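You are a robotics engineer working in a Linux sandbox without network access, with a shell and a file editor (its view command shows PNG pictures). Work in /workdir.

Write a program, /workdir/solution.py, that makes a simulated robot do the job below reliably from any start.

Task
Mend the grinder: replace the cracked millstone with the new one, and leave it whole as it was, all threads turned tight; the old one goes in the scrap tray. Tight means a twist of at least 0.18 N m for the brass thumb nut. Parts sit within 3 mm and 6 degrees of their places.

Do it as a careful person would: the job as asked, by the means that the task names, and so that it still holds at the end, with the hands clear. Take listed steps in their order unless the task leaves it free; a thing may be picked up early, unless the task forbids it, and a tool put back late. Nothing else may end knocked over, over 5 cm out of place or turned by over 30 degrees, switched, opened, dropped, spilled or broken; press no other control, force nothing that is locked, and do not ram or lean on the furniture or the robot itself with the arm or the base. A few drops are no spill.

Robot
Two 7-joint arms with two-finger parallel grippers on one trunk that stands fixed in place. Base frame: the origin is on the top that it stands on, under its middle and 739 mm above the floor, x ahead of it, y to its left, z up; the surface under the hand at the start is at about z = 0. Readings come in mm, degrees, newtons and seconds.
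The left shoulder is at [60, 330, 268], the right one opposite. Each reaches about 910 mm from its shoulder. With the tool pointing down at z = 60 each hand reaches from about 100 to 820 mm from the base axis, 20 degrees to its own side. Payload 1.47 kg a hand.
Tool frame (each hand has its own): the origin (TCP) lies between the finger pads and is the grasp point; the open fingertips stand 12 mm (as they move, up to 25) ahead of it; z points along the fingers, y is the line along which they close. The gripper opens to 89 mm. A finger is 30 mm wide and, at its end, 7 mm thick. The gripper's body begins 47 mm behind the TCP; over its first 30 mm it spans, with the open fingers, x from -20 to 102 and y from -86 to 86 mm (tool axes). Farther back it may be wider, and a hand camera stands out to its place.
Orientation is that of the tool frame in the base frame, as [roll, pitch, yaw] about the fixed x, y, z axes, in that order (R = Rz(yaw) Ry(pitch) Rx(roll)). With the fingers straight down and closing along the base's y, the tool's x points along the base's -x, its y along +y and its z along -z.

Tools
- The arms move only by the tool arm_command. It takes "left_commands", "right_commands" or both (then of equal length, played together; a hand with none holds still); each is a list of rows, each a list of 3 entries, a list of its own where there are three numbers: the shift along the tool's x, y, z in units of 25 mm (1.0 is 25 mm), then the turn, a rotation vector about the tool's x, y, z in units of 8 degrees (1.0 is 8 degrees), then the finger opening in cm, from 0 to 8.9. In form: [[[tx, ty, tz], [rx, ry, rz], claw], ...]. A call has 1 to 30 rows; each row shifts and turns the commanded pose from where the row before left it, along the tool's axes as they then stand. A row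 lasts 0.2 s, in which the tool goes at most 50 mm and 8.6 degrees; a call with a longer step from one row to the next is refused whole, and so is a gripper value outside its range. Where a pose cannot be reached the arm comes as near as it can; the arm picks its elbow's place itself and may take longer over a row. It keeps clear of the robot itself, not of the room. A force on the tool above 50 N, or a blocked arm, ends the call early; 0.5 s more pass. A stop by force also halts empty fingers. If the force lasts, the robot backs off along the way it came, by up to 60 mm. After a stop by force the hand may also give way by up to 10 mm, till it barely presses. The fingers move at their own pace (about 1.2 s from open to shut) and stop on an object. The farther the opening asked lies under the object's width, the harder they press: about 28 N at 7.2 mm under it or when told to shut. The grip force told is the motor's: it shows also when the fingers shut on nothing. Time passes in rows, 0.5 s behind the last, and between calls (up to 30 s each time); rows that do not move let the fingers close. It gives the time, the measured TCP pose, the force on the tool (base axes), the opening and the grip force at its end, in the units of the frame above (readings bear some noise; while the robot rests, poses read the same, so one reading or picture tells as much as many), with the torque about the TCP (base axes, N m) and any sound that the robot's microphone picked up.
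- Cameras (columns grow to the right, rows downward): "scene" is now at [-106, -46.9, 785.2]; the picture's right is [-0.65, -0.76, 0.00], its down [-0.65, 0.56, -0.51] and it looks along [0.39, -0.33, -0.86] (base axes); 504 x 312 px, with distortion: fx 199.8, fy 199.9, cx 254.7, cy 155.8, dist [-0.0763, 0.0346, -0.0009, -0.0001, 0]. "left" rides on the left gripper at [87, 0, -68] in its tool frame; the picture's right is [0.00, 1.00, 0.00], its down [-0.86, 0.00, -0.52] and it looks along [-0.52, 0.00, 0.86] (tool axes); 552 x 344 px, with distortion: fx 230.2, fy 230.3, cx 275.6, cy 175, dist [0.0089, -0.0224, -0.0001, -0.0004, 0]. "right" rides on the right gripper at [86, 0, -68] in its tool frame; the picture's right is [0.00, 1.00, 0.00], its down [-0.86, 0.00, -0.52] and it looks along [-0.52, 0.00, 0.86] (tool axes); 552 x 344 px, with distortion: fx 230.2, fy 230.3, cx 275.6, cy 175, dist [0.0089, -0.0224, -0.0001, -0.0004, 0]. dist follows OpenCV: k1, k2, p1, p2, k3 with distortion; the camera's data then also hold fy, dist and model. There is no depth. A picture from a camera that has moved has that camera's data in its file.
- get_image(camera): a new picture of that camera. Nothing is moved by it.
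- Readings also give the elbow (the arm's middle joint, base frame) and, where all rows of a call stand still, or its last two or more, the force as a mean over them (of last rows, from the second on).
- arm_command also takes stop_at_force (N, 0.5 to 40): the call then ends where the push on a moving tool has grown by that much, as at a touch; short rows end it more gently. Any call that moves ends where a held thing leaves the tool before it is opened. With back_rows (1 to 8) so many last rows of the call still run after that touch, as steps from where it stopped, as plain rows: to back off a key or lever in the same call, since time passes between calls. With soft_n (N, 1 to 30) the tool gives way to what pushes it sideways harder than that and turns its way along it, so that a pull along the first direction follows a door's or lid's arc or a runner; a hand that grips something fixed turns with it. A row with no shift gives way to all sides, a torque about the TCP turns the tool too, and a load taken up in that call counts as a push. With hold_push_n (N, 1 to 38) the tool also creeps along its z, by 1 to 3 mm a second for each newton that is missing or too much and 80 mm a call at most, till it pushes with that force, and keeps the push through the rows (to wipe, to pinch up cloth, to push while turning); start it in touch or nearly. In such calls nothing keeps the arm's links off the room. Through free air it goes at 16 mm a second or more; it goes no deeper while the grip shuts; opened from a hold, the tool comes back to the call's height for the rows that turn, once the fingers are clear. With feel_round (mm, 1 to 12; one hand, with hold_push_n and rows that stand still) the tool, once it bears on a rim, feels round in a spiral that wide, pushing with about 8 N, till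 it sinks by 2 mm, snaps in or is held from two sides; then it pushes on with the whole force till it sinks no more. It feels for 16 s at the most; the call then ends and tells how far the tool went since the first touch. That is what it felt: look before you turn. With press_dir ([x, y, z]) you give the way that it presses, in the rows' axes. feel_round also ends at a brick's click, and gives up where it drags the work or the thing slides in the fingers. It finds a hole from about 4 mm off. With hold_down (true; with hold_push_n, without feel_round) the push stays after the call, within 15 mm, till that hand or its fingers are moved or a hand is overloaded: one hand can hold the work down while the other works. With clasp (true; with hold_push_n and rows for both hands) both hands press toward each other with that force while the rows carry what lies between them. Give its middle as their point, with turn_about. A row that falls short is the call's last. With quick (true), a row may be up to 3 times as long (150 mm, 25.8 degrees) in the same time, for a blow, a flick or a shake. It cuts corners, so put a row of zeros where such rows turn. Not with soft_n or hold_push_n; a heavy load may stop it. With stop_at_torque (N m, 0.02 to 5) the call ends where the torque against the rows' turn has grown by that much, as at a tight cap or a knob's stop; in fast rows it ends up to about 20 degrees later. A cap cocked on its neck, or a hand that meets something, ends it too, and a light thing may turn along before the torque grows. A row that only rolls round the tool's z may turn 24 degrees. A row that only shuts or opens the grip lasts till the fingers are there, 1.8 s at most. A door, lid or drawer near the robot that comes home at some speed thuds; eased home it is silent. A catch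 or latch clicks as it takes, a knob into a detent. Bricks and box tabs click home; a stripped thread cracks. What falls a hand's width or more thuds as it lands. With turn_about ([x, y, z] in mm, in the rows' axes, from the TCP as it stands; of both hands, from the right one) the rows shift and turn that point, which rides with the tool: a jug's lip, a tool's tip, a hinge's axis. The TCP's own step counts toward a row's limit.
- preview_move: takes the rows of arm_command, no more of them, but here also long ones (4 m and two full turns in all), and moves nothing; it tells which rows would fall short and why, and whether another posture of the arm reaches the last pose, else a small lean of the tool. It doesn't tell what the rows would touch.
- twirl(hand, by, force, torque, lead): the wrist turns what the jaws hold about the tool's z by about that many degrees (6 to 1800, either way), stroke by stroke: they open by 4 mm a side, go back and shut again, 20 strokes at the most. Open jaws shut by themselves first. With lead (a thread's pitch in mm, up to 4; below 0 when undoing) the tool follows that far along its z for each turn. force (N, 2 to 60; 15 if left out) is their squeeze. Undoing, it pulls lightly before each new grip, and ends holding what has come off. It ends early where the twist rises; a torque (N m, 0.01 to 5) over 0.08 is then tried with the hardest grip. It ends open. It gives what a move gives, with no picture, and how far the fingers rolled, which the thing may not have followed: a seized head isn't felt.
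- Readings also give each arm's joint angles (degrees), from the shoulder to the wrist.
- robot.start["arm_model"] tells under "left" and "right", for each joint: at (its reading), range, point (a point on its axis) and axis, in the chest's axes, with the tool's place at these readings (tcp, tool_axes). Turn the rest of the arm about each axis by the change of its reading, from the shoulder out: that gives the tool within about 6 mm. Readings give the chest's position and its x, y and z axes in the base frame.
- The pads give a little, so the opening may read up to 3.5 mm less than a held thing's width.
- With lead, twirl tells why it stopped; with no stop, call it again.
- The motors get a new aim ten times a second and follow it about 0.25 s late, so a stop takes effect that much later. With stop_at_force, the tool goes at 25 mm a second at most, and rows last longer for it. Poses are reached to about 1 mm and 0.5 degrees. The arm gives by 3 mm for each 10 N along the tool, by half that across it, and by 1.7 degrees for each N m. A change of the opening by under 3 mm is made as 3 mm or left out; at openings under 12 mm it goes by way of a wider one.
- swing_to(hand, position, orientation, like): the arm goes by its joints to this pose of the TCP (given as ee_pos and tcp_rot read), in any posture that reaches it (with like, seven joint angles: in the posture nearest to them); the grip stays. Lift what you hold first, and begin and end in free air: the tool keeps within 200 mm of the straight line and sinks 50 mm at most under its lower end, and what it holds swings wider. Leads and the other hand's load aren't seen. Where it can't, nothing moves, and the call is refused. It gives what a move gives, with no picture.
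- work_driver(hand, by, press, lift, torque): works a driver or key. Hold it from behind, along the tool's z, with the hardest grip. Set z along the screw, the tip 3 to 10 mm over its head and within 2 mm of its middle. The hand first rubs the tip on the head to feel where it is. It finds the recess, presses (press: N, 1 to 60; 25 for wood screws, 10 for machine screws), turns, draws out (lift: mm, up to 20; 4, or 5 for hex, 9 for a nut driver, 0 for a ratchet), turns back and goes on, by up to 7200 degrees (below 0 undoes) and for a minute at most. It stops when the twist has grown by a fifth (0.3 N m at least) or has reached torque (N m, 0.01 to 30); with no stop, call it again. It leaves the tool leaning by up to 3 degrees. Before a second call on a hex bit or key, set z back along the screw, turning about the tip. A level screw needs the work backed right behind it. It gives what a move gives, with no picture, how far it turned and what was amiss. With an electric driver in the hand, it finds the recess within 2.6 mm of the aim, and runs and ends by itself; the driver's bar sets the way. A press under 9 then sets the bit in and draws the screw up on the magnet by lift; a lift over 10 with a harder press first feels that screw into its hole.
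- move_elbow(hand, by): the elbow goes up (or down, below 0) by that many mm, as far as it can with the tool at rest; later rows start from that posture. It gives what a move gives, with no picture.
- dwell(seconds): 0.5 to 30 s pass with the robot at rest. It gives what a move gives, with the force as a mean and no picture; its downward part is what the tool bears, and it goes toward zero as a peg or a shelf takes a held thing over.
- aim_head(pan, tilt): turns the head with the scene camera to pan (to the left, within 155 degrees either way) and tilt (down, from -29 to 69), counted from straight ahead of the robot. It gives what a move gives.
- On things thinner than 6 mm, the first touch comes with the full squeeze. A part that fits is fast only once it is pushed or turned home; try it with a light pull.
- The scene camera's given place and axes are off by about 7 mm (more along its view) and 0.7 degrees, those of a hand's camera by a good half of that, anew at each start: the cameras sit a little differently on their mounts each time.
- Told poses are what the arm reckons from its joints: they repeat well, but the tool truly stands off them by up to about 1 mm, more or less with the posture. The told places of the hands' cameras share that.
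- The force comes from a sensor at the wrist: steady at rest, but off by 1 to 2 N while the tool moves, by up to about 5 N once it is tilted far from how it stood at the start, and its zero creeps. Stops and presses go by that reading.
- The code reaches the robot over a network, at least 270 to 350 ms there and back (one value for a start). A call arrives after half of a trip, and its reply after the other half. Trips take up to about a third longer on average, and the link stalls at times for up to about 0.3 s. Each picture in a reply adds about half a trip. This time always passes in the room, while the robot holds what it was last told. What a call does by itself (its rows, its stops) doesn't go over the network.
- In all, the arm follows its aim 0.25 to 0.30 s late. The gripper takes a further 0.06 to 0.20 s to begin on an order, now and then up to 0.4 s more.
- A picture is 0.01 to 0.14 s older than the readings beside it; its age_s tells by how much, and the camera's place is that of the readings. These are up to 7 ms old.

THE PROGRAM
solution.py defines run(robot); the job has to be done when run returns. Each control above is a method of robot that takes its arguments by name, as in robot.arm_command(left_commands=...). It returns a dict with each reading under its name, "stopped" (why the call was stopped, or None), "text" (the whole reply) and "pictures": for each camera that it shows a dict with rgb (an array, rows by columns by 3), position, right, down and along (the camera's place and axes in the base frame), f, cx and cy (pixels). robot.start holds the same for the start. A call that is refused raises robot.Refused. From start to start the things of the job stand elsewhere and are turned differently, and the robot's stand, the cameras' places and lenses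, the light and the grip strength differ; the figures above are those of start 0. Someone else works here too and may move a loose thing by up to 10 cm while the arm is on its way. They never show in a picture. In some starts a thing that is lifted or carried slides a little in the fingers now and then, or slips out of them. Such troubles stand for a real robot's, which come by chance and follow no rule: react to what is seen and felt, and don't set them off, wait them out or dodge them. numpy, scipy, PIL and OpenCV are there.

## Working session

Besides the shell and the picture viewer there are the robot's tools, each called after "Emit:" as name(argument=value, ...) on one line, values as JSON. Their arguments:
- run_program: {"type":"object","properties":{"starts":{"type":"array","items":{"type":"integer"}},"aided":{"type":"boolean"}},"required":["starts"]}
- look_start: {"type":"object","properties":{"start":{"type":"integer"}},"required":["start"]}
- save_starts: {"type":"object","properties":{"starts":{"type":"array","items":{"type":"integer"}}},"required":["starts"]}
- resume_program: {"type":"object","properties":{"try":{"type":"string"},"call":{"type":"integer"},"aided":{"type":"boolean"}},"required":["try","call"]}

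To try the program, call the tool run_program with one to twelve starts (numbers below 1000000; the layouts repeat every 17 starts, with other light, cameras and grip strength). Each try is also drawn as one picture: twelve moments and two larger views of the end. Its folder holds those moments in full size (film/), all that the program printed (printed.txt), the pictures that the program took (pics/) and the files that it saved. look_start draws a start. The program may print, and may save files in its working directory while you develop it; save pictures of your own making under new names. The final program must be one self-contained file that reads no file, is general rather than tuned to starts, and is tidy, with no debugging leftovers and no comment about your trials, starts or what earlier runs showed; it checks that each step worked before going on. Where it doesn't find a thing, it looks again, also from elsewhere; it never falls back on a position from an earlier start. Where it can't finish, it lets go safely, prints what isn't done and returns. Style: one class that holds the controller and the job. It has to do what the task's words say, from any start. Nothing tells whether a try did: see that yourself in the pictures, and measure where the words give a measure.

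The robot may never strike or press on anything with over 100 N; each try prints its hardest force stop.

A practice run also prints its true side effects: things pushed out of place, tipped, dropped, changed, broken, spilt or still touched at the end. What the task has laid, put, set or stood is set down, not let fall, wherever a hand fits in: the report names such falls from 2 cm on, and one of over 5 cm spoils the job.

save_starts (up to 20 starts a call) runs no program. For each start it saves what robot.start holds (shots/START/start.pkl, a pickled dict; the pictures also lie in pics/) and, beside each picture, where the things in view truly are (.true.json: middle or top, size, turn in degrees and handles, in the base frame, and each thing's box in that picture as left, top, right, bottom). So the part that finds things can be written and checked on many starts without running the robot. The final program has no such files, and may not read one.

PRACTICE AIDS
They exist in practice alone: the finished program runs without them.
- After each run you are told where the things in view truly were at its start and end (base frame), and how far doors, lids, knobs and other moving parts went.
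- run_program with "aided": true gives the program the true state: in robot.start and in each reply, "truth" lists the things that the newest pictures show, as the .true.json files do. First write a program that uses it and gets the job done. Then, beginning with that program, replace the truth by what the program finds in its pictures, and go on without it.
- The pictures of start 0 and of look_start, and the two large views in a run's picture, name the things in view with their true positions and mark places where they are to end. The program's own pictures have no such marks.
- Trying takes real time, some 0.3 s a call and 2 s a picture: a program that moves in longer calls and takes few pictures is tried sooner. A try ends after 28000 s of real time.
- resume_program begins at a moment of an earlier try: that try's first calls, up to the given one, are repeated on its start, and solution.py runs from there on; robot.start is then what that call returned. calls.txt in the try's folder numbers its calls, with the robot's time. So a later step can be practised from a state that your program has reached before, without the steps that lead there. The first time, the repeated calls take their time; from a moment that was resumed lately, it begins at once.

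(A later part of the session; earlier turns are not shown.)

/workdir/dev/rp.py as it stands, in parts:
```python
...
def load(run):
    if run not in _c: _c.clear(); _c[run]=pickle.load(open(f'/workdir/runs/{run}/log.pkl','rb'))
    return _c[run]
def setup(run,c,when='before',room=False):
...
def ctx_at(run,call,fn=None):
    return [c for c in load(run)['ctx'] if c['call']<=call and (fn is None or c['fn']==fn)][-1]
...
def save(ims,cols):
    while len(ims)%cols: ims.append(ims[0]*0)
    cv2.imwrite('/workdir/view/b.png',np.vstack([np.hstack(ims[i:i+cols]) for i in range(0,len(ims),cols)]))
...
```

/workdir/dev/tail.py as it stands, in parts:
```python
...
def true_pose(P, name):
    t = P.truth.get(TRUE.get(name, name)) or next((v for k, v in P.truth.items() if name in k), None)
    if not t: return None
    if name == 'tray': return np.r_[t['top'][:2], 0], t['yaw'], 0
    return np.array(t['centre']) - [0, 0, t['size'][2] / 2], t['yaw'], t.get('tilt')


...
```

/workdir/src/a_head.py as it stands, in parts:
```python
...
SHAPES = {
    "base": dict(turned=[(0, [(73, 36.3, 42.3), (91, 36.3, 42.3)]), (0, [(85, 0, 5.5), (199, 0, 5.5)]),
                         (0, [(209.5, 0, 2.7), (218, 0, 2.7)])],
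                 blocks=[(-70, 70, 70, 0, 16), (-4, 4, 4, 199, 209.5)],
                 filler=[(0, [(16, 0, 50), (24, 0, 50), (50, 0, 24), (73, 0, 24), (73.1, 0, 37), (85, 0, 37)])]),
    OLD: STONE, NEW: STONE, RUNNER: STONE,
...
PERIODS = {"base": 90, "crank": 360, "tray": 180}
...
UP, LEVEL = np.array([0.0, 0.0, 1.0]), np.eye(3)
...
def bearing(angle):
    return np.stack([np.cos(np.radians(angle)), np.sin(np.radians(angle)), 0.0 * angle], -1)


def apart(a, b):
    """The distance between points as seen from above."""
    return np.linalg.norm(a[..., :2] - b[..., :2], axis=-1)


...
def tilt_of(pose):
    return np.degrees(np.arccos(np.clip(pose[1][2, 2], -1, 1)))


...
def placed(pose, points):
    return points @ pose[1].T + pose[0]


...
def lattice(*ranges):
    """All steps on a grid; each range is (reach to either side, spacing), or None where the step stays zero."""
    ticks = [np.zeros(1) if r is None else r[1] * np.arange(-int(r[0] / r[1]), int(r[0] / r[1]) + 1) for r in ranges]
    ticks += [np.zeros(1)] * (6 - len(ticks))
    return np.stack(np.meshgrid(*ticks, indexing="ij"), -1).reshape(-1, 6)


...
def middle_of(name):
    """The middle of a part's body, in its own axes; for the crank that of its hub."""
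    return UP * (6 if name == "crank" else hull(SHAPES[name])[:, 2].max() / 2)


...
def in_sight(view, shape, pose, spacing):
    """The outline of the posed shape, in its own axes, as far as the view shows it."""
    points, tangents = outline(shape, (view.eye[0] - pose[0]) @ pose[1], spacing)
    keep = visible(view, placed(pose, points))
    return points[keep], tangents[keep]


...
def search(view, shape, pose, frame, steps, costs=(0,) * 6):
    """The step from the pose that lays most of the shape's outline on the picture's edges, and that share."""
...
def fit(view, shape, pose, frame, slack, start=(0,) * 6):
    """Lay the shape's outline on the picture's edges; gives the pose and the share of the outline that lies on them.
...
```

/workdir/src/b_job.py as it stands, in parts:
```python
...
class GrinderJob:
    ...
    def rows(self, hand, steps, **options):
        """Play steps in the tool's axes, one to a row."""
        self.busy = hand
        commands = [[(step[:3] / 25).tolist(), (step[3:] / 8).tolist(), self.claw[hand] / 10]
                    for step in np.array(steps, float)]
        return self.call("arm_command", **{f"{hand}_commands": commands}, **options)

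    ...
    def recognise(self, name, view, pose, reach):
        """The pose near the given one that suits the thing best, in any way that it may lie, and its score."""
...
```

```bash
cd /workdir && cat dev/build.sh dev/tail.py dev/lf.sh dev/lg.sh dev/rp.py dev/tr.py; tail -5 solution.py; ls runs
```

```text
#!/bin/bash
# build.sh [dev [try call]]   (env HOOK=file appends a dev hook)
cd /workdir
cat src/a_head.py src/b_job.py > solution.py
if [ "$1" = dev ]; then cat dev/tail.py $HOOK >> solution.py; [ -n "$2" ] && sed -i "s/^RESUME = None/RESUME = ('$2', $3)/" solution.py; fi
python -c "import ast;ast.parse(open('solution.py').read())"


# ---------------------------------------------------------------- DEV ONLY
import pickle, traceback, time, copy
np.set_printoptions(precision=1, suppress=True, linewidth=220)
RESUME = None


class Proxy:
    def __init__(s, robot, replay=None):
        s.r = robot; s.Refused = robot.Refused; s.start = replay[0][2] if replay else robot.start
        s.log = [('start', {}, s.start)]; s.replay = replay or []; s.f = open('log.txt', 'w'); s.depth = 0
        s.truth = {}; s.ctx = []; s.pics = 0; s.note(s.start); s.t = 0

    def note(s, rep):
        for x in rep.get('truth', []) or []: s.truth[x['name']] = x

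    def w(s, *a):
        print('  ' * s.depth + ' '.join(str(x) for x in a), file=s.f, flush=True)

    def __getattr__(s, name):
        def f(**kw):
            n = len(s.log)
            if n < len(s.replay):
                nm, k0, rep = s.replay[n]
                assert nm == name, (n, nm, name)
                if isinstance(rep, str):
                    s.log.append((name, kw, rep)); raise s.Refused(rep)
            else:
                try: rep = getattr(s.r, name)(**kw)
                except s.Refused as e:
                    s.log.append((name, kw, str(e))); s.w(f'#{n}', name, 'REFUSED', e); raise
            s.log.append((name, kw, rep)); s.note(rep)
            h = kw.get('hand') or ('left' if 'left_commands' in kw else 'right')
            if name == 'get_image': s.w(f'#{n} pic', kw['camera']); return rep
            s.t = rep['time_s']
            opts = {k: (len(v) if k.endswith('commands') else v) for k, v in kw.items() if k not in ('hand', 'position', 'orientation', 'like')}
            R = Rotation.from_euler('xyz', rep[h + '_tcp_rot'], degrees=True).as_matrix()
            yl = np.array([wrap(heading(R[:, 1]) + 90), np.degrees(np.arctan2(-R[2, 0], -R[2, 2])), np.degrees(np.arcsin(R[2, 1]))])
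            s.w(f'#{n} {s.t:.0f}s', name.replace('arm_command', 'cmd'), h[0], ' '.join(f'{k.replace("left_commands", "n").replace("right_commands", "n")}={v}' for k, v in opts.items()), np.array(rep[h + '_ee_pos']), yl,
                'F', np.array(rep[h + '_ft_force']), 'Tz', rep[h + '_ft_torque'][2], 'op', rep[h + '_opening'], 'STOP ' + rep['stopped'][:(60 if name == 'arm_command' else 300)] if rep['stopped'] else '')
            extra = [l for l in rep['text'].split('\n') if l and not l.startswith(('left_', 'right_', 'chest', 'head', 'time_s', 'truth', 'stopped', 'Stopped'))]
            if extra and (name != 'arm_command' or 'sound' in ' '.join(extra) or 'feel_round' in kw): s.w('    ', ' | '.join(extra)[:400])
            return rep
        return f


TRUE = dict(base='grinder base', tray='scrap', nut='brass thumb nut')


def true_pose(P, name):
    t = P.truth.get(TRUE.get(name, name)) or next((v for k, v in P.truth.items() if name in k), None)
    if not t: return None
    if name == 'tray': return np.r_[t['top'][:2], 0], t['yaw'], 0
    return np.array(t['centre']) - [0, 0, t['size'][2] / 2], t['yaw'], t.get('tilt')


def versus(P, name, pose, job, hand=None):
    t = true_pose(P, name)
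    text = f'{name} at {pose[0]} yaw {heading(pose[1][:, 0]):.1f} tilt {tilt_of(pose):.1f}'
    if t is None: return text
    centre = pose[0] + pose[1] @ [37.5, 0, 20] - 20 * UP if name == 'crank' else pose[0]
    if name not in ('base', 'tray', 'crank'):
        half = middle_of(name)[2]; centre = pose[0] + half * (pose[1][:, 2] - UP)
    d = (centre - t[0]) @ turn(job.stance(hand or job.busy)[3] * UP)
    return text + f' ERR {d} true yaw {t[1]} tilt {t[2]}'


def snapshot(job):
    d = copy.deepcopy({k: v for k, v in vars(job).items() if k not in ('robot', 'room', 'arms', 'state')})
    d['state'] = {k: v for k, v in job.state.items() if k.startswith(('left', 'right'))}
    return d


def run(robot):
    replay = None
    if RESUME: replay = pickle.load(open(f'/workdir/runs/{RESUME[0]}/log.pkl', 'rb'))['log'][:RESUME[1] + 1]
    P = Proxy(robot, replay)
    g = globals(); last = {}
    for fn in ('fit', 'search'):
        def wrapf(fn, f0):
            def f(*a, **k):
                r = f0(*a, **k); last[fn[0]] = max(round(float(r[1]), 2), last.get(fn[0], 0)); return r
            return f
        g[fn] = wrapf(fn, g[fn])
    def trace(name):
        f0 = getattr(GrinderJob, name)
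        def f(self, *a, **k):
            vis = name.startswith('locate') or name in ('find', 'calibrate')
            what = 'base' if name == 'locate_base' else self.held.name if name == 'locate_load' else self.stack[-1] if name == 'locate_top' else a[0] if vis else None
            if not vis: P.w('>', name, *[x for x in a if isinstance(x, (str, int, float, list))], self.held.name if self.held else self.stack[-1] if name == 'take_off' else ''); P.depth += 1
            else: before = snapshot(self); last.clear()
            t0 = time.process_time()
            try: r = f0(self, *a, **k)
            except Exception as e:
                if not getattr(e, 'told', 0): P.w('!!', name, repr(e), last if vis else ''); P.notes.append(f'#{len(P.log) - 1} {e}'); e.told = 1
                raise
            finally:
                if not vis: P.depth -= 1
                else: P.ctx.append(dict(fn=name, what=what, call=len(P.log) - 1, args=[x for x in a if isinstance(x, (str, int, float))], truth=dict(P.truth), before=before, after=snapshot(self)))
            if name == 'calibrate': P.w('= mount', what, self.mounts[what][0][0], round(self.mounts[what][1], 2), last)
            elif name == 'find' and not r: P.w('= find', what, 'NOT FOUND', last)
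            elif vis:
                pose = compose(a[0].tool, self.held.pose) if name == 'locate_load' else r if name == 'locate_top' else self.places[what]
                P.ctx[-1]['result'] = pose
                P.w('=', name, versus(P, what, pose, self), last, f'off {self.held.pose[0]} lean {resting_lean(self.held.pose[1][:, 2]):.1f}' if name == 'locate_load' else '', f'{time.process_time() - t0:.1f}s')
            if name == 'choose_station': P.w('= station', self.worker, round(self.station_yaw))
            if name == 'choose_grip': P.w('= grip', r.hand, r.stance, round(r.room), round(r.merit))
            return r
        setattr(GrinderJob, name, f)
    for name in dir(GrinderJob):
        if name.startswith('locate') or name in TRACED: trace(name)
    job = GrinderJob(P); t0 = time.process_time(); P.notes = []
    if HOOK: HOOK(job, P)
    try: job.run()
    except Exception:
        P.w(traceback.format_exc()); print(traceback.format_exc()[-300:])
    finally:
        pickle.dump(dict(log=P.log, ctx=P.ctx), open('log.pkl', 'wb'))
        print('calls', len(P.log), 'time', P.t, 'cpu', round(time.process_time() - t0), 'tight', job.tight, '|'.join(P.notes)[:330])


HOOK = None
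TRACED = 'find calibrate seek back_off abandon_load inspect choose_station choose_grip take_off park scrap pick put_on set_down unscrew screw_down feel_in regain leave approach'.split()
#!/bin/bash
W=175 /workdir/dev/lg.sh "$@" | sed -E 's/yaw [-0-9.]+ tilt 0.0 //; s/ [0-9.]+s$//; s/ Tz [-0-9.]+//; s/ cmd / /; s/: the force on the tool cha.*/ force/; s/ ty [-0-9.]+ tilt 0 / /; s/.match.: /m/; s/.fit.: /f/'
#!/bin/bash
# lg.sh run from to : log lines between two call numbers
awk -v a=$2 -v b=${3:-99999} '{ if (match($0,/#[0-9]+ /)) n=substr($0,RSTART+1,RLENGTH-2)+0; if (n>=a && n<=b && $0 !~ /pic (left|right|scene)$/ && $0 !~ /^ *(File|~|\^|try:|self\.|Traceback|raise)/) print }' /workdir/runs/$1/log.txt | sed -E 's/ +/ /g; s/\[ /[/g; s/stopped in row/row/; s/\((left|right) hand\)//; s/the force on the tool changed.*/force/; s/stop_at_force/saf/; s/true yaw/ty/' | cut -c1-${W:-200}
"""Replay helpers: contexts of the locate calls of a dev run.  rp.py scale run:call,call[b|t|l]"""
import sys,pickle,copy,re; sys.path[:0]=['/workdir/dev']
exec(open('/workdir/src/a_head.py').read()+open('/workdir/src/b_job.py').read())
np.set_printoptions(precision=1, suppress=True, linewidth=220)
_t=open('/workdir/dev/tail.py').read(); exec(_t[_t.index('TRUE ='):_t.index('def run(robot)')])
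class Fake:
    Refused=ValueError
    def __init__(s,start): s.start=start; s.next=None
    def get_image(s,camera): return s.next
_c={}
def load(run):
    if run not in _c: _c.clear(); _c[run]=pickle.load(open(f'/workdir/runs/{run}/log.pkl','rb'))
    return _c[run]
def setup(run,c,when='before',room=False):
    L=load(run)['log']; r=Fake(L[0][2]); j=GrinderJob(r); d=copy.deepcopy(c[when])
    j.state.update(d.pop('state')); vars(j).update(d)
    if room:
        V=[]; keep=j.places; st=dict(j.state); held=j.held; j.held=None; offs=copy.deepcopy(j.offsets)
        j.places=[x for x in load(run)['ctx'] if x['fn']=='find'][2]['after']['places']; stack=j.stack; j.stack=['base',*STRIPPING[::-1]]
        for n in (1,2): j.state.update(L[n][2])
        for n in (3,4,5): r.next=L[n][2]; V.append(j.look(L[n][1]['camera']))
        j.map_room(V); j.places=keep; j.state=st; j.held=held; j.stack=stack; j.offsets=offs
    n=c['call']
    while L[n][0]!='get_image': n-=1
    r.next=L[n][2]; r.truth=c['truth']; return j,j.look(L[n][1]['camera']),r
def ctx_at(run,call,fn=None):
    return [c for c in load(run)['ctx'] if c['call']<=call and (fn is None or c['fn']==fn)][-1]
def overlay(v,items,sc=4,size=(70,70),centre=None,gam=0.6,flip=True,sp=2.5,txt=''):
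    allp=[]
    for shape,pose in items:
        P,_=in_sight(without(v,'load'),shape,pose,sp); allp.append(project(v,P@pose[1].T+pose[0]))
    c=((allp[0].min(0)+allp[0].max(0))/2 if len(allp[0]) else np.array([276,172.])) if centre is None else centre
    M=np.array([[-sc,0,sc*(size[0]+c[0])],[0,-sc,sc*(size[1]+c[1])]],float)
    im=cv2.warpAffine((255*(v.rgb[...,::-1]/255.)**gam).astype(np.uint8),M,(int(2*sc*size[0]),int(2*sc*size[1])),flags=cv2.INTER_CUBIC)
    for q,col in zip(allp,[(255,255,0),(0,0,255),(0,255,0)]):
        for u in q@M[:,:2].T+M[:,2]: cv2.circle(im,(int(round(u[0])),int(round(u[1]))),1,col,-1)
    cv2.putText(im,txt,(4,14),0,0.5,(0,255,255),1)
    return im
def save(ims,cols):
    while len(ims)%cols: ims.append(ims[0]*0)
    cv2.imwrite('/workdir/view/b.png',np.vstack([np.hstack(ims[i:i+cols]) for i in range(0,len(ims),cols)]))
def show(run,c,sc=3,size=(80,80),prior=False):
    j,v,r=setup(run,c); items=[]; name=c['what']
    shape=stacked(j.stack,['base']) if name=='base' else stacked(j.stack,[name],-SEATS[name]) if c['fn']=='locate_top' else SHAPES[name]
    if 'result' in c: items.append((shape,c['result']))
    if prior or not items:
        p=j.load_pose() if c['fn']=='locate_load' else (j.places['base'][0]+(SEATS[name]+j.proud)*UP,j.places['base'][1]) if c['fn']=='locate_top' else j.places.get(name)
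        if p is not None: items.append((shape,p))
    if not items: items=[(shape,upright([0,0,0]))]
    return overlay(v,items,sc,size,txt=f"{run} #{c['call']} {c['fn']} {name}")
if __name__=='__main__':
    ims=[]; sc=float(sys.argv[1]); 
    for a in sys.argv[2:]:
        run,calls=a.split(':')
        for k in calls.split(','):
            for c in load(run)['ctx']:
                if c['fn']!='calibrate' and c['call']==int(re.sub('[a-z]','',k)) and (k[-1].isdigit() or (c['fn']+'_____t')[7]==k[-1]): ims.append(show(run,c,sc,(240/sc,240/sc)))
    save(ims,min(3,len(ims)))
"""truth track of a thing over a run"""
import sys,pickle
run,name=sys.argv[1:3]
L=pickle.load(open(f'/workdir/runs/{run}/log.pkl','rb'))['log']; last=None
for n,(c,k,r) in enumerate(L):
    if isinstance(r,str): continue
    for t in r.get('truth') or []:
        if name in t['name']:
            cur=(tuple(t['centre']),t.get('yaw'),t.get('tilt'))
            if cur!=last: print(n,c,r.get('time_s'),cur)
            last=cur
        print('calls', len(P.log), 'time', P.t, 'cpu', round(time.process_time() - t0), 'tight', job.tight, '|'.join(P.notes)[:330])


HOOK = None
TRACED = 'find calibrate seek back_off abandon_load inspect choose_station choose_grip take_off park scrap pick put_on set_down unscrew screw_down feel_in regain leave approach'.split()
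002_start1
003_start1
004_start1
005_start1
006_start1
007_start1
008_start1
009_start1
010_start1
011_start1
012_start1
013_start0
013_start1
013_start2
013_start3
013_start4
013_start5
013_start6
013_start7
013_start8
014_start10
014_start11
014_start12
014_start13
014_start14
014_start15
014_start16
014_start9
015_start1
015_start18
016_start0
016_start1
017_start0
017_start1
017_start12
017_start8
018_start0
018_start1
018_start12
018_start16
018_start2
018_start3
018_start6
018_start7
018_start8
018_start9
019_start1
019_start5
020_start5
021_start5
022_start0
022_start12
022_start14
022_start3
022_start4
022_start5
022_start8
022_start9
```

Emit:
resume_program(try="022_start9", call=183, aided=true)

```text
start 9: the program ran to its end; ended at 851 s after 144 calls; force stops 0; side effects: none; picture: runs/023_start9/film.png
truly, at the start (base frame, mm): new millstone middle [300.0, -195.0, 9.0], turned 137.0 degrees; grey runner stone middle [201.0, -124.0, 112.0], turned -45.0 degrees; stone cover middle [201.0, -124.0, 116.0], turned -45.0 degrees; grinder hopper middle [201.0, -124.0, 163.0], turned -45.0 degrees; grinder crank middle [228.0, -150.0, 219.0], turned -45.0 degrees; brass thumb nut middle [201.0, -124.0, 219.0], turned -45.0 degrees; scrap top [363.0, -355.0, 4.0], turned -147.0 degrees; grinder base middle [201.0, -124.0, 109.0], turned -45.0 degrees; grinder leaflet middle [576.0, -202.0, 133.0], turned -32.0 degrees
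truly, at the end (base frame, mm): new millstone middle [202.0, -123.0, 94.0], turned -170.0 degrees; grey runner stone middle [202.0, -123.0, 112.0], turned -45.0 degrees; stone cover middle [201.0, -123.0, 116.0], turned -49.0 degrees; grinder hopper middle [400.0, 99.0, 28.0], turned -4.0 degrees; grinder crank middle [198.0, 64.0, 20.0], turned -76.0 degrees; brass thumb nut middle [280.0, 40.0, 8.0], turned -9.0 degrees; cracked millstone middle [362.0, -353.0, 13.0], turned -111.0 degrees; scrap top [363.0, -355.0, 4.0], turned -147.0 degrees
Stopped, as the hopper isn't where it was. Not done: the hopper isn't on the grinder; the crank isn't on the grinder; the nut isn't on the grinder.
calls 328 time 851.2 cpu 42 tight False #233 the hopper isn't where it was|#241 the hopper isn't where it was|#249 the hopper isn't where it was|#257 the hopper isn't where it was|#265 the hopper isn't where it was|#273 the hopper isn't where it was|#281 the hopper isn't where it was|#289 the hopper isn't where it was|#297 the hopper isn't where it was|#305 the hopper
```

```bash
cd /workdir && export OMP_NUM_THREADS=1 OPENBLAS_NUM_THREADS=1 && dev/lf.sh 023_start9 183 245 | grep -v "n=1 " | cut -c1-170; python dev/rp.py 3 023_start9:233,237,241
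```

```text
 = locate_load new millstone at [202.4 -121.5 234.1] ERR [-0.2 -0.6 0.1] {'s': 0.61, 'f': 0.59} off [23.2 0.3 27. ] lean 37.8
 = locate_base base at [202.3 -120.9 0.5] ERR [1.9 0.9 0.5] {'s': 0.67, 'f': 0.74}
 > feel_in new millstone
 #184 491s r n=28 saf=2 [201.7 -122. 246.1] [56.3 37.7 -0.3] F [-0.9 -1.1 -0.5] op 55.9 STOP row 12  force
 #185 493s r n=23 saf=5 [201.6 -121.9 246.1] [55.7 37.7 0.2] F [-0.9 -1. -0.2] op 55.9 STOP row 6 : force
 #186 503s r n=2 hold_push_n=4 feel_round=3 press_dir=[np.float64(0.6115270401858313), np.float64(-0.0027618855451112534), np.float64(0.7912187125629628)] [200.7 -124.4 2
 right joints allow a turn about the tool's z of: [220.0, -170.0] | the right tool went since the first touch: [-1.0, -2.4, -44.0]
 #187 508s r n=26 saf=5 [200.8 -123.9 121.2] [55.8 37.7 0.2] F [-1.1 -0.7 0. ] op 55.9 STOP row 24  force
 #189 513s r n=9 saf=12 [200.5 -124. 166.8] [55.7 37.6 0.2] F [-0.6 -0.6 -0.7] op 77.5 
 = locate_base base at [202.1 -121.8 0. ] ERR [1.1 0.6 0. ] {'s': 0.73, 'f': 0.71}
 = locate_top new millstone at [202.5 -121. 85. ] ERR [1.9 0.7 0. ] {'s': 0.75, 'f': 0.81}
 #191 518s r n=21 saf=12 [201.2 -124.2 269.9] [55.8 37.7 -0.3] F [-0.9 -0.9 -0.9] op 77.5 
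> pick runner stone 
 > choose_grip runner stone 
 = grip right [549.6 39.1 29.9 110. 38. ] 40 21
 #192 522s r n=13 [549.5 39.6 100.3] [110. 38.1 0.3] F [-0.6 -0.1 -1.4] op 77.5 
 #193 524s move_elbow r by=200 [549.5 39.6 101.1] [109.9 38.1 0.3] F [-0.6 0.1 -1.1] op 77.5 
 right hand out of reach, approached as far as the arm can: row 1
 = locate runner stone at [549.7 39.5 0. ] ERR [2.4 -0.6 0. ] {'s': 0.68, 'f': 0.86}
 #195 528s r n=16 saf=4.0 [549.3 40.7 30.5] [110.1 38. -0.3] F [-0.5 -0.2 -1.1] op 77.5 
 = locate runner stone at [551.4 36.6 0. ] ERR [-0.9 -1.2 0. ] {'s': 0.55, 'f': 0.63}
 #199 536s r n=14 saf=12 [551.9 37.9 99.7] [110. 37.6 0. ] F [-0.6 -0.1 -2.3] op 56.7 
> put_on runner stone
 #200 542s r n=22 [200.9 -121.7 263.7] [56.1 37.8 0.5] F [-0.5 -1.1 -1.5] op 56.7 
 = locate_load runner stone at [202.6 -120. 234.4] yaw 56.0 tilt 0.2 ERR [0.3 -0.4 0.4] {'s': 0.74, 'f': 0.64} off [19.7 0.1 21.5] lean 38.1
 = locate_base base at [202.3 -120.7 0.7] ERR [2.1 1. 0.7] {'s': 0.7, 'f': 0.71}
 > feel_in runner stone
 #202 546s r n=26 saf=2 [201.7 -122.2 239.3] [55.5 37.8 -0.1] F [-0.6 -1.3 -0.2] op 56.7 STOP row 13  force
 #203 548s r n=21 saf=5 [201.3 -121.7 238.9] [56. 38.3 -0.1] F [-1.1 -1.1 -2. ] op 56.7 STOP row 6 : force
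 #204 558s r n=2 hold_push_n=4 feel_round=3 press_dir=[np.float64(0.61977903179514), np.float64(0.0013696924603781024), np.float64(0.7847751752506209)] [201.1 -123.9 190.
 right joints allow a turn about the tool's z of: [180.0, -170.0] | the right tool went since the first touch: [-0.2, -2.2, -47.2]
 #205 562s r n=22 saf=5 [201.5 -124.1 140.1] [56.1 37.8 0. ] F [-0.9 -1.5 -1.8] op 56.7 STOP row 13  force
 #206 563s r n=11 saf=5 [201.4 -123.9 135.2] [55.6 38.3 -0. ] F [-1.2 -1.4 -0.7] op 56.7 STOP row 5 : force
 #208 568s r n=10 saf=12 [201.9 -123.9 180.2] [55.6 38.2 -0. ] F [-0.9 -1.2 -0.8] op 78.5 
 = locate_base base at [202.4 -121.3 0.8] ERR [1.6 0.6 0.8] {'s': 0.71, 'f': 0.73}
 = locate_top runner stone at [201.9 -122.4 103.8] ERR [0.5 0.5 0.8] {'s': 0.66, 'f': 0.67}
 #210 573s r n=17 saf=12 [201.9 -124.3 263. ] [55.6 38.2 -0. ] F [-0.9 -0.9 -0.8] op 78.5 
> pick cover 
 > choose_grip cover 
 = grip right [279.3 160. 49.6 100. 38. ] 40 21
 #211 577s r n=10 [279.6 160. 119.8] [100.1 38.1 -0.2] F [-0.8 -0.3 -1.1] op 88.9 
 #212 578s move_elbow r by=200 [279.4 160.1 119.6] [100. 38.1 -0.2] F [-0.8 -0.3 -0.9] op 88.9 
 right hand out of reach, approached as far as the arm can: row 1
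 = locate cover at [279.6 159.7 0. ] ERR [1.8 0.1 0. ] {'s': 0.73, 'f': 0.88}
 #214 584s r n=15 saf=4.0 [279.7 160.6 49. ] [100.1 38.1 0.5] F [-0.8 -0.3 -0.6] op 88.9 
 = locate cover at [279.6 158.6 0. ] ERR [0.6 0.2 0. ] {'s': 0.47, 'f': 0.6}
 #218 592s r n=14 saf=12 [279.1 157.9 119.8] [100.1 38.1 -0.2] F [-0.8 -0.5 -3.9] op 70.5 
> put_on cover
 #219 599s r n=21 [201.9 -121.9 283.3] [55.9 37.9 0.1] F [-0.9 -1. -3.1] op 70.5 
 #220 601s move_elbow r by=200 [202.1 -122. 282.4] [55.9 37.9 0.1] F [-1. -1. -3.1] op 70.5 
 = locate_load cover at [202.7 -121.6 233.7] ERR [0.5 -0.2 -0.3] {'s': 0.69, 'f': 0.89} off [30.6 0.1 37.8] lean 38.4
 = locate_base base at [200.7 -122.4 -0.3] ERR [-0.2 1.4 -0.3] {'s': 0.73, 'f': 0.74}
 #222 607s r n=22 saf=4.0 [200.7 -122.2 178.3] [55.9 38.4 0.1] F [-1.1 -0.9 -3.5] op 70.5 
 = locate_load cover at [200.8 -122.2 129.1] ERR [0.4 -0.7 0.1] {'s': 0.84, 'f': 0.84} off [30.7 0.1 37.8] lean 38.4
 = locate_base base at [202.1 -122.6 -1.1] ERR [0.4 0.1 -1.1] {'s': 0.76, 'f': 0.71}
 > feel_in cover
 #224 613s r n=27 saf=2 [201.8 -122.9 134.3] [55.9 38.4 0.1] F [-0.8 -1. -3.2] op 70.5 STOP row 23  force
 #226 618s r n=10 saf=12 [201.5 -122.3 179.1] [55.9 38.4 -0.4] F [-0.9 -1.1 -0.7] op 88.9 
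 = locate_base base at [202.5 -121.4 1.4] ERR [1.7 0.5 1.4] {'s': 0.78, 'f': 0.77}
 = locate_top cover at [201.6 -121.5 86.4] ERR [1.6 0.4 1.4] {'s': 0.85, 'f': 0.89}
 #228 624s r n=21 saf=12 [201.4 -122.9 283.5] [55.9 38.4 0.1] F [-0.7 -1.1 -0.5] op 88.9 
> pick hopper 
 > choose_grip hopper 
 = grip right [399.8 99.8 58.9 10. 38. ] 40 21
 #229 627s r n=11 [400.1 100. 129.1] [9.9 37.8 0. ] F [-0.4 -1.3 0.1] op 78.0 
 #230 629s move_elbow r by=200 [399.9 99.5 130. ] [10. 37.7 0. ] F [0.6 -1.6 -0.1] op 78.0 
 right hand out of reach, approached as far as the arm can: row 1
 = locate hopper at [400.8 99.8 0. ] ERR [1. 0.7 0. ] {'s': 0.85, 'f': 0.85}
 #232 634s r n=16 saf=4.0 [401.2 100.4 59.1] [9.9 38.5 0. ] F [-0.2 -1.2 0.1] op 78.0 
 !! locate LookupError("the hopper isn't where it was") {'s': 0.41, 'f': 0.61}
> back_off 
 #235 638s r n=8 saf=12 [400.9 100.3 96.5] [10. 38.4 0. ] F [0. -1.5 0. ] op 78.0 
> regain 
 > seek hopper 
 #236 642s r n=11 [380.8 99.3 269.7] [0. -19.3 0. ] F [0.3 0.4 0. ] op 88.9 
 = find hopper at [401. 101. 0.] ERR [1. 2. 0.] {'s': 0.98}
> pick hopper 
 > choose_grip hopper 
 = grip right [401. 101. 58.9 10. 38. ] 40 21
 #238 647s r n=11 [400.3 101.9 129.5] [9.7 38. -0.2] F [-0.1 -1.5 0.1] op 78.0 
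 = locate hopper at [401.2 99.8 0. ] ERR [1.4 0.5 0. ] {'s': 0.84, 'f': 0.88}
 #240 652s r n=16 saf=4.0 [401.9 99.9 59.6] [10.2 38.3 0.2] F [-0.3 -1.4 0.1] op 78.0 
 !! locate LookupError("the hopper isn't where it was") {'s': 0.42, 'f': 0.7}
> back_off 
 #243 656s r n=8 saf=12 [401.7 99.7 95.4] [10.2 37.9 -0.2] F [-0.2 -1.6 0. ] op 78.0 
> regain 
 > seek hopper 
 #244 659s r n=11 [382.6 92.9 270.6] [20.3 -18.9 -0.3] F [1. 0.2 -0.2] op 88.9 
 = find hopper at [400. 102. 0.] ERR [1. 2.8 0. ] {'s': 1.0}
> pick hopper 
 > choose_grip hopper 
 = grip right [400. 102. 58.9 10. 38. ] 40 21
```

View /workdir/view/b.png

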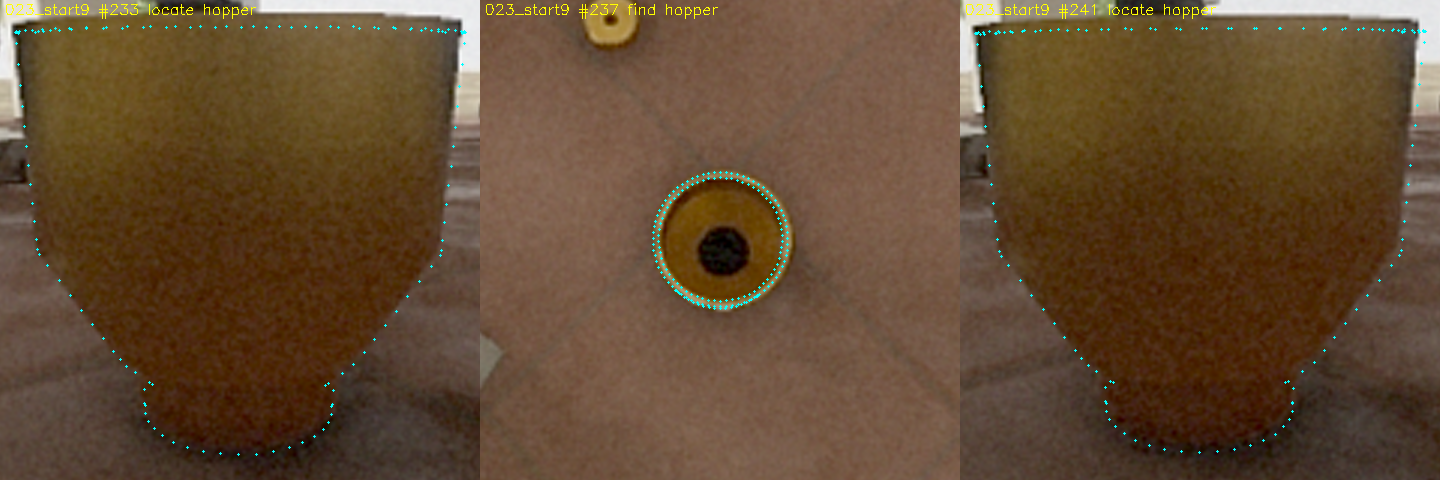

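```bash
cd /workdir && export OMP_NUM_THREADS=1 OPENBLAS_NUM_THREADS=1 && cat > dev/y1.py <<'EOF'
exec(open('/workdir/dev/rp.py').read().split("if __name__")[0])
import glob,os,types
rng=np.random.default_rng(0); rows=[]
for run in sys.argv[2:]:
    seen=Counter()
    for c in load(run)['ctx']:
        if c['fn']!='locate': continue
        name,reach=c['args'][0],c['args'][1]
        seen[name,reach]+=1
        if seen[name,reach]>2: continue
        j,v,r=setup(run,c); t=true_pose(r,name)
        if t is None: continue
        for neg in (0,1,2):
            prior=j.places[name]
            if neg:
                prior=(prior[0]+rng.uniform(reach+8,95)*bearing(rng.uniform(0,360)),prior[1])
            pose,score=j.recognise(name,v,prior,reach)
            spin = 3 * (name in PERIODS or 1 < tilt_of(pose) < 179)
            p2,sup=fit(v,SHAPES[name],pose,LEVEL,(3,3,1,0,0,spin))
            s2=search(v,SHAPES[name],p2,LEVEL,lattice())[1]
            cen=p2[0]+p2[1]@[37.5,0,20] if name=='crank' else placed(p2,middle_of(name))
            err=apart(cen,t[0]); n=len(in_sight(v,SHAPES[name],p2,5.0)[0])
            rows.append((run,c['call'],name,reach,neg,err,score,sup,s2,n))
pickle.dump(rows,open(sys.argv[1],'wb'))
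EOF
(python dev/y1.py /tmp/y1a.pkl 019_start1 022_start0 022_start12 022_start14 022_start3 & python dev/y1.py /tmp/y1b.pkl 022_start4 022_start5 022_start8 022_start9 023_start9; wait)
cat > dev/y2.py <<'EOF'
import pickle,numpy as np
R=pickle.load(open('/tmp/y1a.pkl','rb'))+pickle.load(open('/tmp/y1b.pkl','rb'))
good=[r for r in R if r[5]<5]; bad=[r for r in R if r[5]>=5]
print(len(good),len(bad))
f=lambda r:f'{r[0]} #{r[1]} {r[2]} reach {r[3]} neg {r[4]} err {r[5]:.0f} s {r[6]:.2f} sup {r[7]:.2f} s2 {r[8]:.2f} n {r[9]}'
for r in sorted(good,key=lambda r:r[7]+r[8])[:12]: print('G',f(r))
for r in sorted(bad,key=lambda r:-r[7]-r[8])[:22]: print('B',f(r))
EOF
python dev/y2.py
```

```text
182 361
G 022_start9 #175 new millstone reach 24 neg 2 err 3 s 0.32 sup 0.45 s2 0.33 n 70
G 022_start8 #104 crank reach 9 neg 1 err 4 s 0.47 sup 0.37 s2 0.43 n 103
G 022_start0 #119 hopper reach 9 neg 1 err 4 s 0.36 sup 0.37 s2 0.44 n 105
G 022_start0 #226 crank reach 24 neg 2 err 4 s 0.56 sup 0.46 s2 0.52 n 102
G 022_start9 #268 cover reach 6 neg 0 err 1 s 0.37 sup 0.65 s2 0.36 n 119
G 022_start4 #162 new millstone reach 6 neg 0 err 1 s 0.59 sup 0.51 s2 0.52 n 71
G 023_start9 #233 hopper reach 6 neg 0 err 1 s 0.41 sup 0.61 s2 0.46 n 63
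G 022_start3 #238 hopper reach 24 neg 1 err 2 s 0.39 sup 0.43 s2 0.66 n 105
G 023_start9 #215 cover reach 6 neg 0 err 1 s 0.47 sup 0.60 s2 0.50 n 89
G 022_start14 #166 new millstone reach 6 neg 0 err 1 s 0.63 sup 0.52 s2 0.66 n 71
G 023_start9 #196 runner stone reach 6 neg 0 err 1 s 0.55 sup 0.63 s2 0.60 n 70
G 022_start9 #222 runner stone reach 6 neg 0 err 3 s 0.66 sup 0.63 s2 0.63 n 70
B 022_start3 #254 crank reach 24 neg 1 err 106 s 0.73 sup 0.88 s2 0.86 n 6
B 022_start5 #135 cover reach 9 neg 0 err 224 s 0.88 sup 0.80 s2 0.89 n 119
B 022_start5 #149 runner stone reach 9 neg 0 err 314 s 0.88 sup 0.73 s2 0.87 n 71
B 019_start1 #164 tray reach 24 neg 1 err 32 s 0.66 sup 0.66 s2 0.68 n 70
B 022_start9 #155 tray reach 24 neg 1 err 32 s 0.51 sup 0.68 s2 0.57 n 69
B 023_start9 #155 tray reach 24 neg 2 err 32 s 0.52 sup 0.67 s2 0.57 n 69
B 023_start9 #104 crank reach 9 neg 1 err 12 s 0.56 sup 0.64 s2 0.50 n 109
B 023_start9 #164 new millstone reach 6 neg 1 err 82 s 0.55 sup 0.58 s2 0.55 n 32
B 023_start9 #239 hopper reach 24 neg 1 err 63 s 0.51 sup 0.56 s2 0.52 n 72
B 022_start12 #199 cover reach 24 neg 2 err 52 s 0.39 sup 0.53 s2 0.53 n 111
B 022_start0 #228 crank reach 6 neg 2 err 10 s 0.48 sup 0.54 s2 0.51 n 77
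B 023_start9 #215 cover reach 6 neg 2 err 52 s 0.42 sup 0.60 s2 0.44 n 97
B 022_start9 #222 runner stone reach 6 neg 2 err 53 s 0.46 sup 0.56 s2 0.47 n 65
B 022_start3 #157 tray reach 24 neg 2 err 15 s 0.48 sup 0.50 s2 0.53 n 106
B 022_start14 #247 crank reach 24 neg 2 err 15 s 0.50 sup 0.48 s2 0.54 n 110
B 022_start12 #217 hopper reach 6 neg 2 err 9 s 0.53 sup 0.47 s2 0.55 n 103
B 022_start0 #157 tray reach 24 neg 2 err 47 s 0.41 sup 0.54 s2 0.46 n 61
B 022_start0 #164 new millstone reach 24 neg 1 err 72 s 0.59 sup 0.50 s2 0.49 n 9
B 019_start1 #173 new millstone reach 24 neg 2 err 90 s 0.49 sup 0.43 s2 0.52 n 72
B 022_start9 #274 cover reach 24 neg 2 err 81 s 0.41 sup 0.52 s2 0.41 n 123
B 019_start1 #285 nut reach 24 neg 2 err 111 s 0.50 sup 0.45 s2 0.48 n 45
B 022_start8 #224 hopper reach 6 neg 1 err 11 s 0.44 sup 0.39 s2 0.53 n 102
```

```bash
cd /workdir && export OMP_NUM_THREADS=1 OPENBLAS_NUM_THREADS=1 && python dev/tr.py 022_start5 cracked; dev/lf.sh 022_start5 150 200 | grep -v "n=1 " | cut -c1-170; cat runs/022_start5/printed.txt | tail -5
```

```text
 #150 346s r n=13 [201.6 -124. 267.7] [56.1 38. 0.1] F [-0.2 -0.5 0.4] op 77.5 
 = locate_base base at [199.5 -122.8 0. ] ERR [0.2 2. 0. ] {'s': 0.69, 'f': 0.63}
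 #152 352s r n=22 saf=4.0 [199.7 -120.7 166.6] [56.2 38.2 0. ] F [-0.3 -0.2 0.2] op 77.5 
 = locate_base base at [200.8 -123.1 -0.7] ERR [0.7 0.7 -0.7] {'s': 0.72, 'f': 0.8}
 = locate_top cracked millstone at [201.3 -122.1 84.3] {'s': 0.6, 'f': 0.79}
 #154 356s r n=11 saf=4.0 [201.5 -121.7 120.3] [56.1 37.7 -0.1] F [-0.1 -0.4 0.2] op 77.5 
 #156 365s r n=30 saf=12 [202.3 -121. 268. ] [56.2 37.6 -0. ] F [-0.2 -0.3 -0.5] op 55.9 
> scrap cracked millstone
 > set_down 340.0 cracked millstone
 #157 368s r n=22 [309.6 -284.7 237.3] [9.4 38. 0.1] F [-0.3 -0.2 0.5] op 26.7 STOP row 13 : the held thing left the tool
 !! set_down LookupError('the cracked millstone slipped out of the fingers') 
> back_off 
> regain 
 > seek cracked millstone 
 #159 374s r n=11 [289. -285.1 270.8] [-0.1 -19.3 0.1] F [0.5 0.1 -0.2] op 88.8 
 = find cracked millstone at [-12.2 -399.6 28.7] yaw 108.0 tilt 90.0 {'s': 0.58}
> pick cracked millstone 
 > choose_grip cracked millstone 
 !! choose_grip RuntimeError('no hand has room to take the cracked millstone') 
> leave 
 > back_off 
 #162 380s r n=11 [342.2 -430.8 600.4] [-19.3 -30.9 -0.1] F [0.4 0.2 0.1] op 88.8 
Stopped, as no hand has room to take the cracked millstone. Not done: the new millstone isn't on the grinder; the runner stone isn't on the grinder; the cover isn't on the grinder; the hopper isn't on the grinder; the crank isn't on the grinder; the nut isn't on the grinder; the cracked millstone isn't in the tray.
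calls 163 time 379.5 cpu 19 tight False #118 the hopper slipped out of the fingers|#157 the cracked millstone slipped out of the fingers|#160 no hand has room to take the cracked millstone
```

View /workdir/runs/022_start5/film.png

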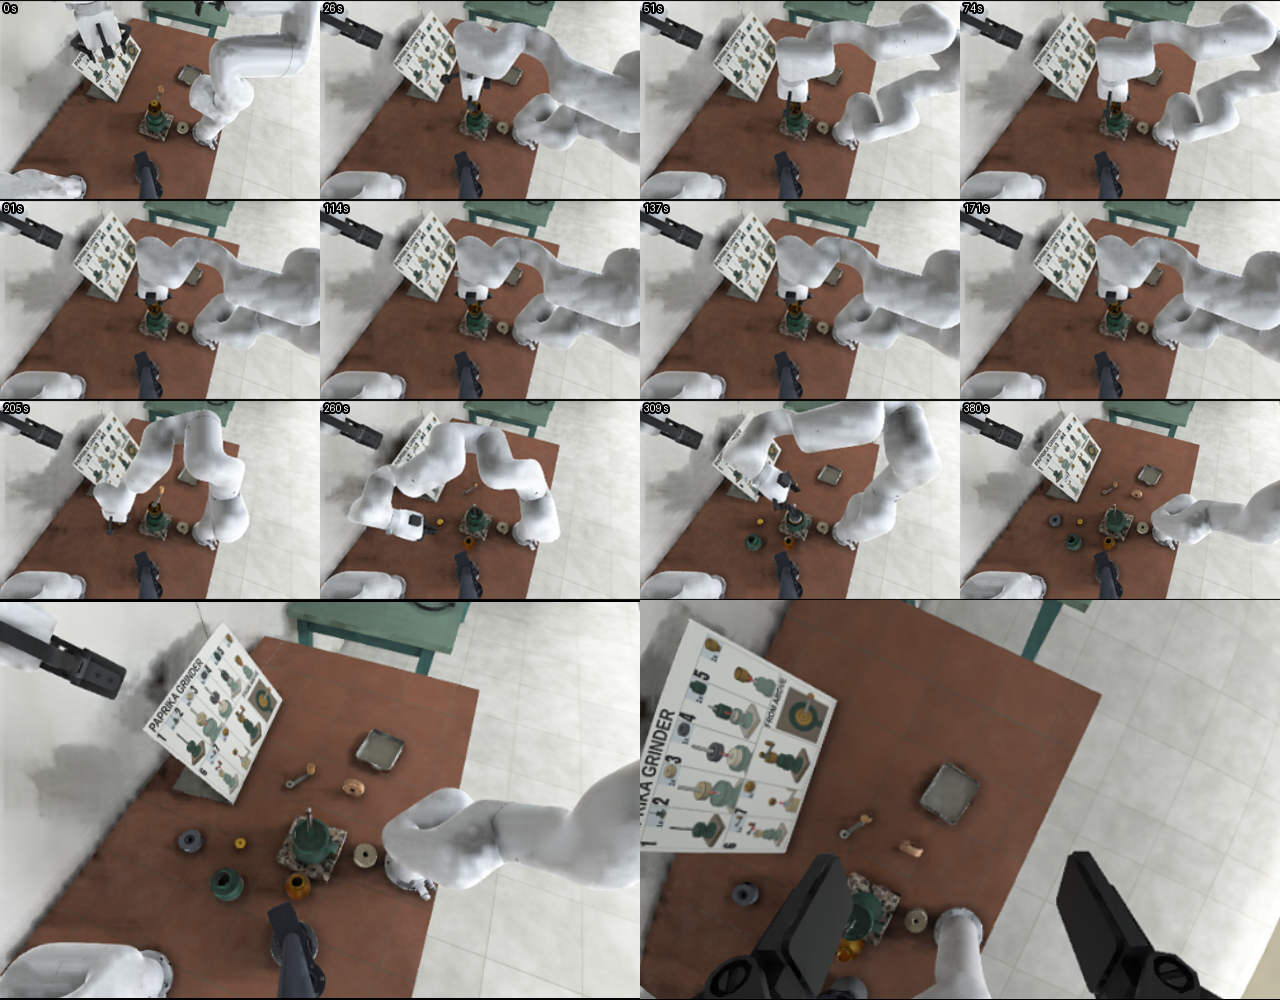

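```bash
cd /workdir && export OMP_NUM_THREADS=1 OPENBLAS_NUM_THREADS=1 && cat > dev/y3.py <<'EOF'
exec(open('/workdir/dev/rp.py').read().split("if __name__")[0])
ims=[]
for a in sys.argv[1:]:
    run,k=a.split(':')
    c=ctx_at(run,int(k),'find'); j,v,r=setup(run,c)
    im=v.rgb[...,::-1].astype(np.uint8)
    t=np.dstack([v.tints['table'],v.tints['light'],v.tints['brass']])
    ims+= [im[::-1,::-1],(255*t).astype(np.uint8)[::-1,::-1]]
save(ims,2)
EOF
grep -l "seek" runs/0{19,22,23}*/log.txt; grep -B1 "= find" runs/0{19,22}*/log.txt | grep -A1 "pic" | grep -v "#5 pic" | grep "pic\|find" | grep -v "base at\|tray at" | cut -c1-150 | head -50
```

```text
runs/019_start1/log.txt
runs/022_start12/log.txt
runs/022_start3/log.txt
runs/022_start4/log.txt
runs/022_start5/log.txt
runs/022_start8/log.txt
runs/022_start9/log.txt
runs/023_start9/log.txt
runs/019_start1/log.txt-    #215 pic right
runs/019_start1/log.txt:    = find cover at [ 471. -415.    0.] yaw 0.0 tilt 0.0 ERR [-0.3  5.   0. ] true yaw 98.0 tilt 0 {'s': 0.82}  1.1s
runs/022_start12/log.txt-    #197 pic left
runs/022_start12/log.txt:    = find cover at [537. 271.   0.] yaw 0.0 tilt 0.0 ERR [-3. -1.  0.] true yaw -41.0 tilt 0 {'s': 0.83}  1.1s
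runs/022_start3/log.txt-    #170 pic right
runs/022_start3/log.txt:    = find new millstone at [ 409. -341.    0.] yaw 0.0 tilt 0.0 ERR [0.9 0.3 0. ] true yaw -150.0 tilt 0 {'s': 1.0}  0.6s
runs/022_start4/log.txt-    #144 pic right
runs/022_start4/log.txt:    = find runner stone at [ 343. -543.    0.] yaw 0.0 tilt 0.0 ERR [0. 0. 0.] true yaw -144.0 tilt 0 {'s': 0.99}  0.5s
runs/022_start5/log.txt-    #160 pic right
runs/022_start5/log.txt:    = find cracked millstone at [ -12.2 -399.6   28.7] yaw 108.0 tilt 90.0 {'s': 0.58}  0.4s
runs/022_start8/log.txt-    #172 pic left
runs/022_start8/log.txt:    = find new millstone at [365.  15.   0.] yaw 0.0 tilt 0.0 ERR [1.9 0.7 0. ] true yaw 83.0 tilt 0 {'s': 1.0}  0.5s
runs/022_start9/log.txt-    #272 pic right
runs/022_start9/log.txt:    = find cover at [278. 157.   0.] yaw 0.0 tilt 0.0 ERR [-0.6  2.1  0. ] true yaw -5.0 tilt 0 {'s': 0.87}  1.2s
runs/022_start9/log.txt-    #280 pic right
runs/022_start9/log.txt:    = find cover at [277. 157.   0.] yaw 0.0 tilt 0.0 ERR [-0.5  3.1  0. ] true yaw -5.0 tilt 0 {'s': 0.79}  1.2s
runs/022_start9/log.txt-    #288 pic right
runs/022_start9/log.txt:    = find cover at [279. 158.   0.] yaw 0.0 tilt 0.0 ERR [0.2 1.  0. ] true yaw -5.0 tilt 0 {'s': 0.77}  1.1s
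runs/022_start9/log.txt-    #297 pic right
runs/022_start9/log.txt:    = find cover at [277. 157.   0.] yaw 0.0 tilt 0.0 ERR [-0.5  3.1  0. ] true yaw -5.0 tilt 0 {'s': 0.8}  1.1s
runs/022_start9/log.txt-    #305 pic right
runs/022_start9/log.txt:    = find cover at [277. 157.   0.] yaw 0.0 tilt 0.0 ERR [-0.4  3.1  0. ] true yaw -5.0 tilt 0 {'s': 0.83}  1.2s
runs/022_start9/log.txt-    #313 pic right
runs/022_start9/log.txt:    = find cover at [277. 157.   0.] yaw 0.0 tilt 0.0 ERR [-0.5  3.1  0. ] true yaw -5.0 tilt 0 {'s': 0.8}  1.4s
runs/022_start9/log.txt-    #322 pic right
runs/022_start9/log.txt:    = find cover at [277. 157.   0.] yaw 0.0 tilt 0.0 ERR [-0.4  3.1  0. ] true yaw -5.0 tilt 0 {'s': 0.8}  1.0s
runs/022_start9/log.txt-    #331 pic right
runs/022_start9/log.txt:    = find cover at [277. 156.   0.] yaw 0.0 tilt 0.0 ERR [-1.4  3.3  0. ] true yaw -5.0 tilt 0 {'s': 0.8}  1.2s
runs/022_start9/log.txt-    #339 pic right
runs/022_start9/log.txt:    = find cover at [279. 157.   0.] yaw 0.0 tilt 0.0 ERR [-0.8  1.2  0. ] true yaw -5.0 tilt 0 {'s': 0.82}  1.1s
runs/022_start9/log.txt-    #347 pic right
runs/022_start9/log.txt:    = find cover at [279. 157.   0.] yaw 0.0 tilt 0.0 ERR [-0.8  1.2  0. ] true yaw -5.0 tilt 0 {'s': 0.8}  1.1s
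runs/022_start9/log.txt-    #355 pic right
runs/022_start9/log.txt:    = find cover at [279. 157.   0.] yaw 0.0 tilt 0.0 ERR [-0.8  1.2  0. ] true yaw -5.0 tilt 0 {'s': 0.75}  1.2s
runs/022_start9/log.txt-    #363 pic right
runs/022_start9/log.txt:    = find cover at [277. 157.   0.] yaw 0.0 tilt 0.0 ERR [-0.5  3.1  0. ] true yaw -5.0 tilt 0 {'s': 0.85}  1.0s
```

```bash
cd /workdir && export OMP_NUM_THREADS=1 OPENBLAS_NUM_THREADS=1 && python dev/y3.py 022_start5:160 022_start4:144 022_start12:197; dev/lf.sh 022_start5 112 126 | grep -v "n=1 " | cut -c1-170
```

```text
 = locate_base base at [200.7 -122.1 -0.1] ERR [1.4 1.3 -0.1] {'s': 0.78, 'f': 0.6}
 #113 245s r n=12 saf=4.0 [200.7 -121.3 238.6] [56.1 38.1 -0.2] F [-0.2 0. 0.8] op 77.5 
 = locate_base base at [200.4 -122.9 -0.7] ERR [0.6 1.1 -0.7] {'s': 0.65, 'f': 0.71}
 = locate_top hopper at [200.2 -124.3 134.3] ERR [-0.7 0.5 -0.7] {'s': 0.91, 'f': 0.83}
 #115 249s r n=10 saf=4.0 [200.3 -123.9 193.9] [56.1 38.1 -0.2] F [0.2 -0.1 0.5] op 77.5 
 #117 256s r n=20 saf=12 [200.1 -124.6 290.3] [56.1 38.1 -0.1] F [0. -0.5 -0.6] op 56.7 
> park hopper
 > set_down 73.15137656261072 hopper
 #118 260s r n=16 [191.4 75.9 155.9] [71.8 37.7 -0.1] F [-0.3 -0.4 0.6] op 4.3 STOP row 15 : the held thing left the tool
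 !! set_down LookupError('the hopper slipped out of the fingers') 
> back_off 
> regain 
 > seek hopper 
 #120 265s r n=11 [188.4 56.3 270.6] [80.2 -19.1 -0. ] F [0.1 0.4 0.3] op 88.8 
 = mount right [83.9 2. -66.8] 0.79 {'s': 0.93, 'f': 0.75}
 = find hopper at [119. -54. 56.] yaw 180.0 tilt 180.0 ERR [55. 92.7 -231. ] {'s': 0.81}
> take_off cover
 > approach 
 #122 270s r n=11 [199.7 -122.2 282.8] [55.8 38.1 0.1] F [0.2 0. 0.4] op 88.8 
 = mount right [83.9 2. -66.8] 0.79 {'s': 1.0, 'f': 0.76}
 = locate_base base at [201.2 -121.8 0. ] ERR [1.9 1. 0. ] {'s': 0.64, 'f': 0.64}
 #124 276s r n=22 saf=4.0 [201.7 -121.4 180.5] [55.9 38.1 0.2] F [0. -0.1 0.6] op 88.8 
 = mount right [83.9 1.9 -68.5] 0.81 {'s': 1.0, 'f': 0.81}
 = locate_base base at [200.8 -122.8 0.3] ERR [0.9 0.8 0.3] {'s': 0.78, 'f': 0.72}
 = locate_top cover at [201.3 -122.2 85.3] ERR [0.9 0.2 0.3] {'s': 0.86, 'f': 0.77}
 #126 279s r n=11 saf=4.0 [201.4 -121.5 135.1] [56.2 38.1 -0.2] F [-0.2 -0.1 0.3] op 88.8 
```

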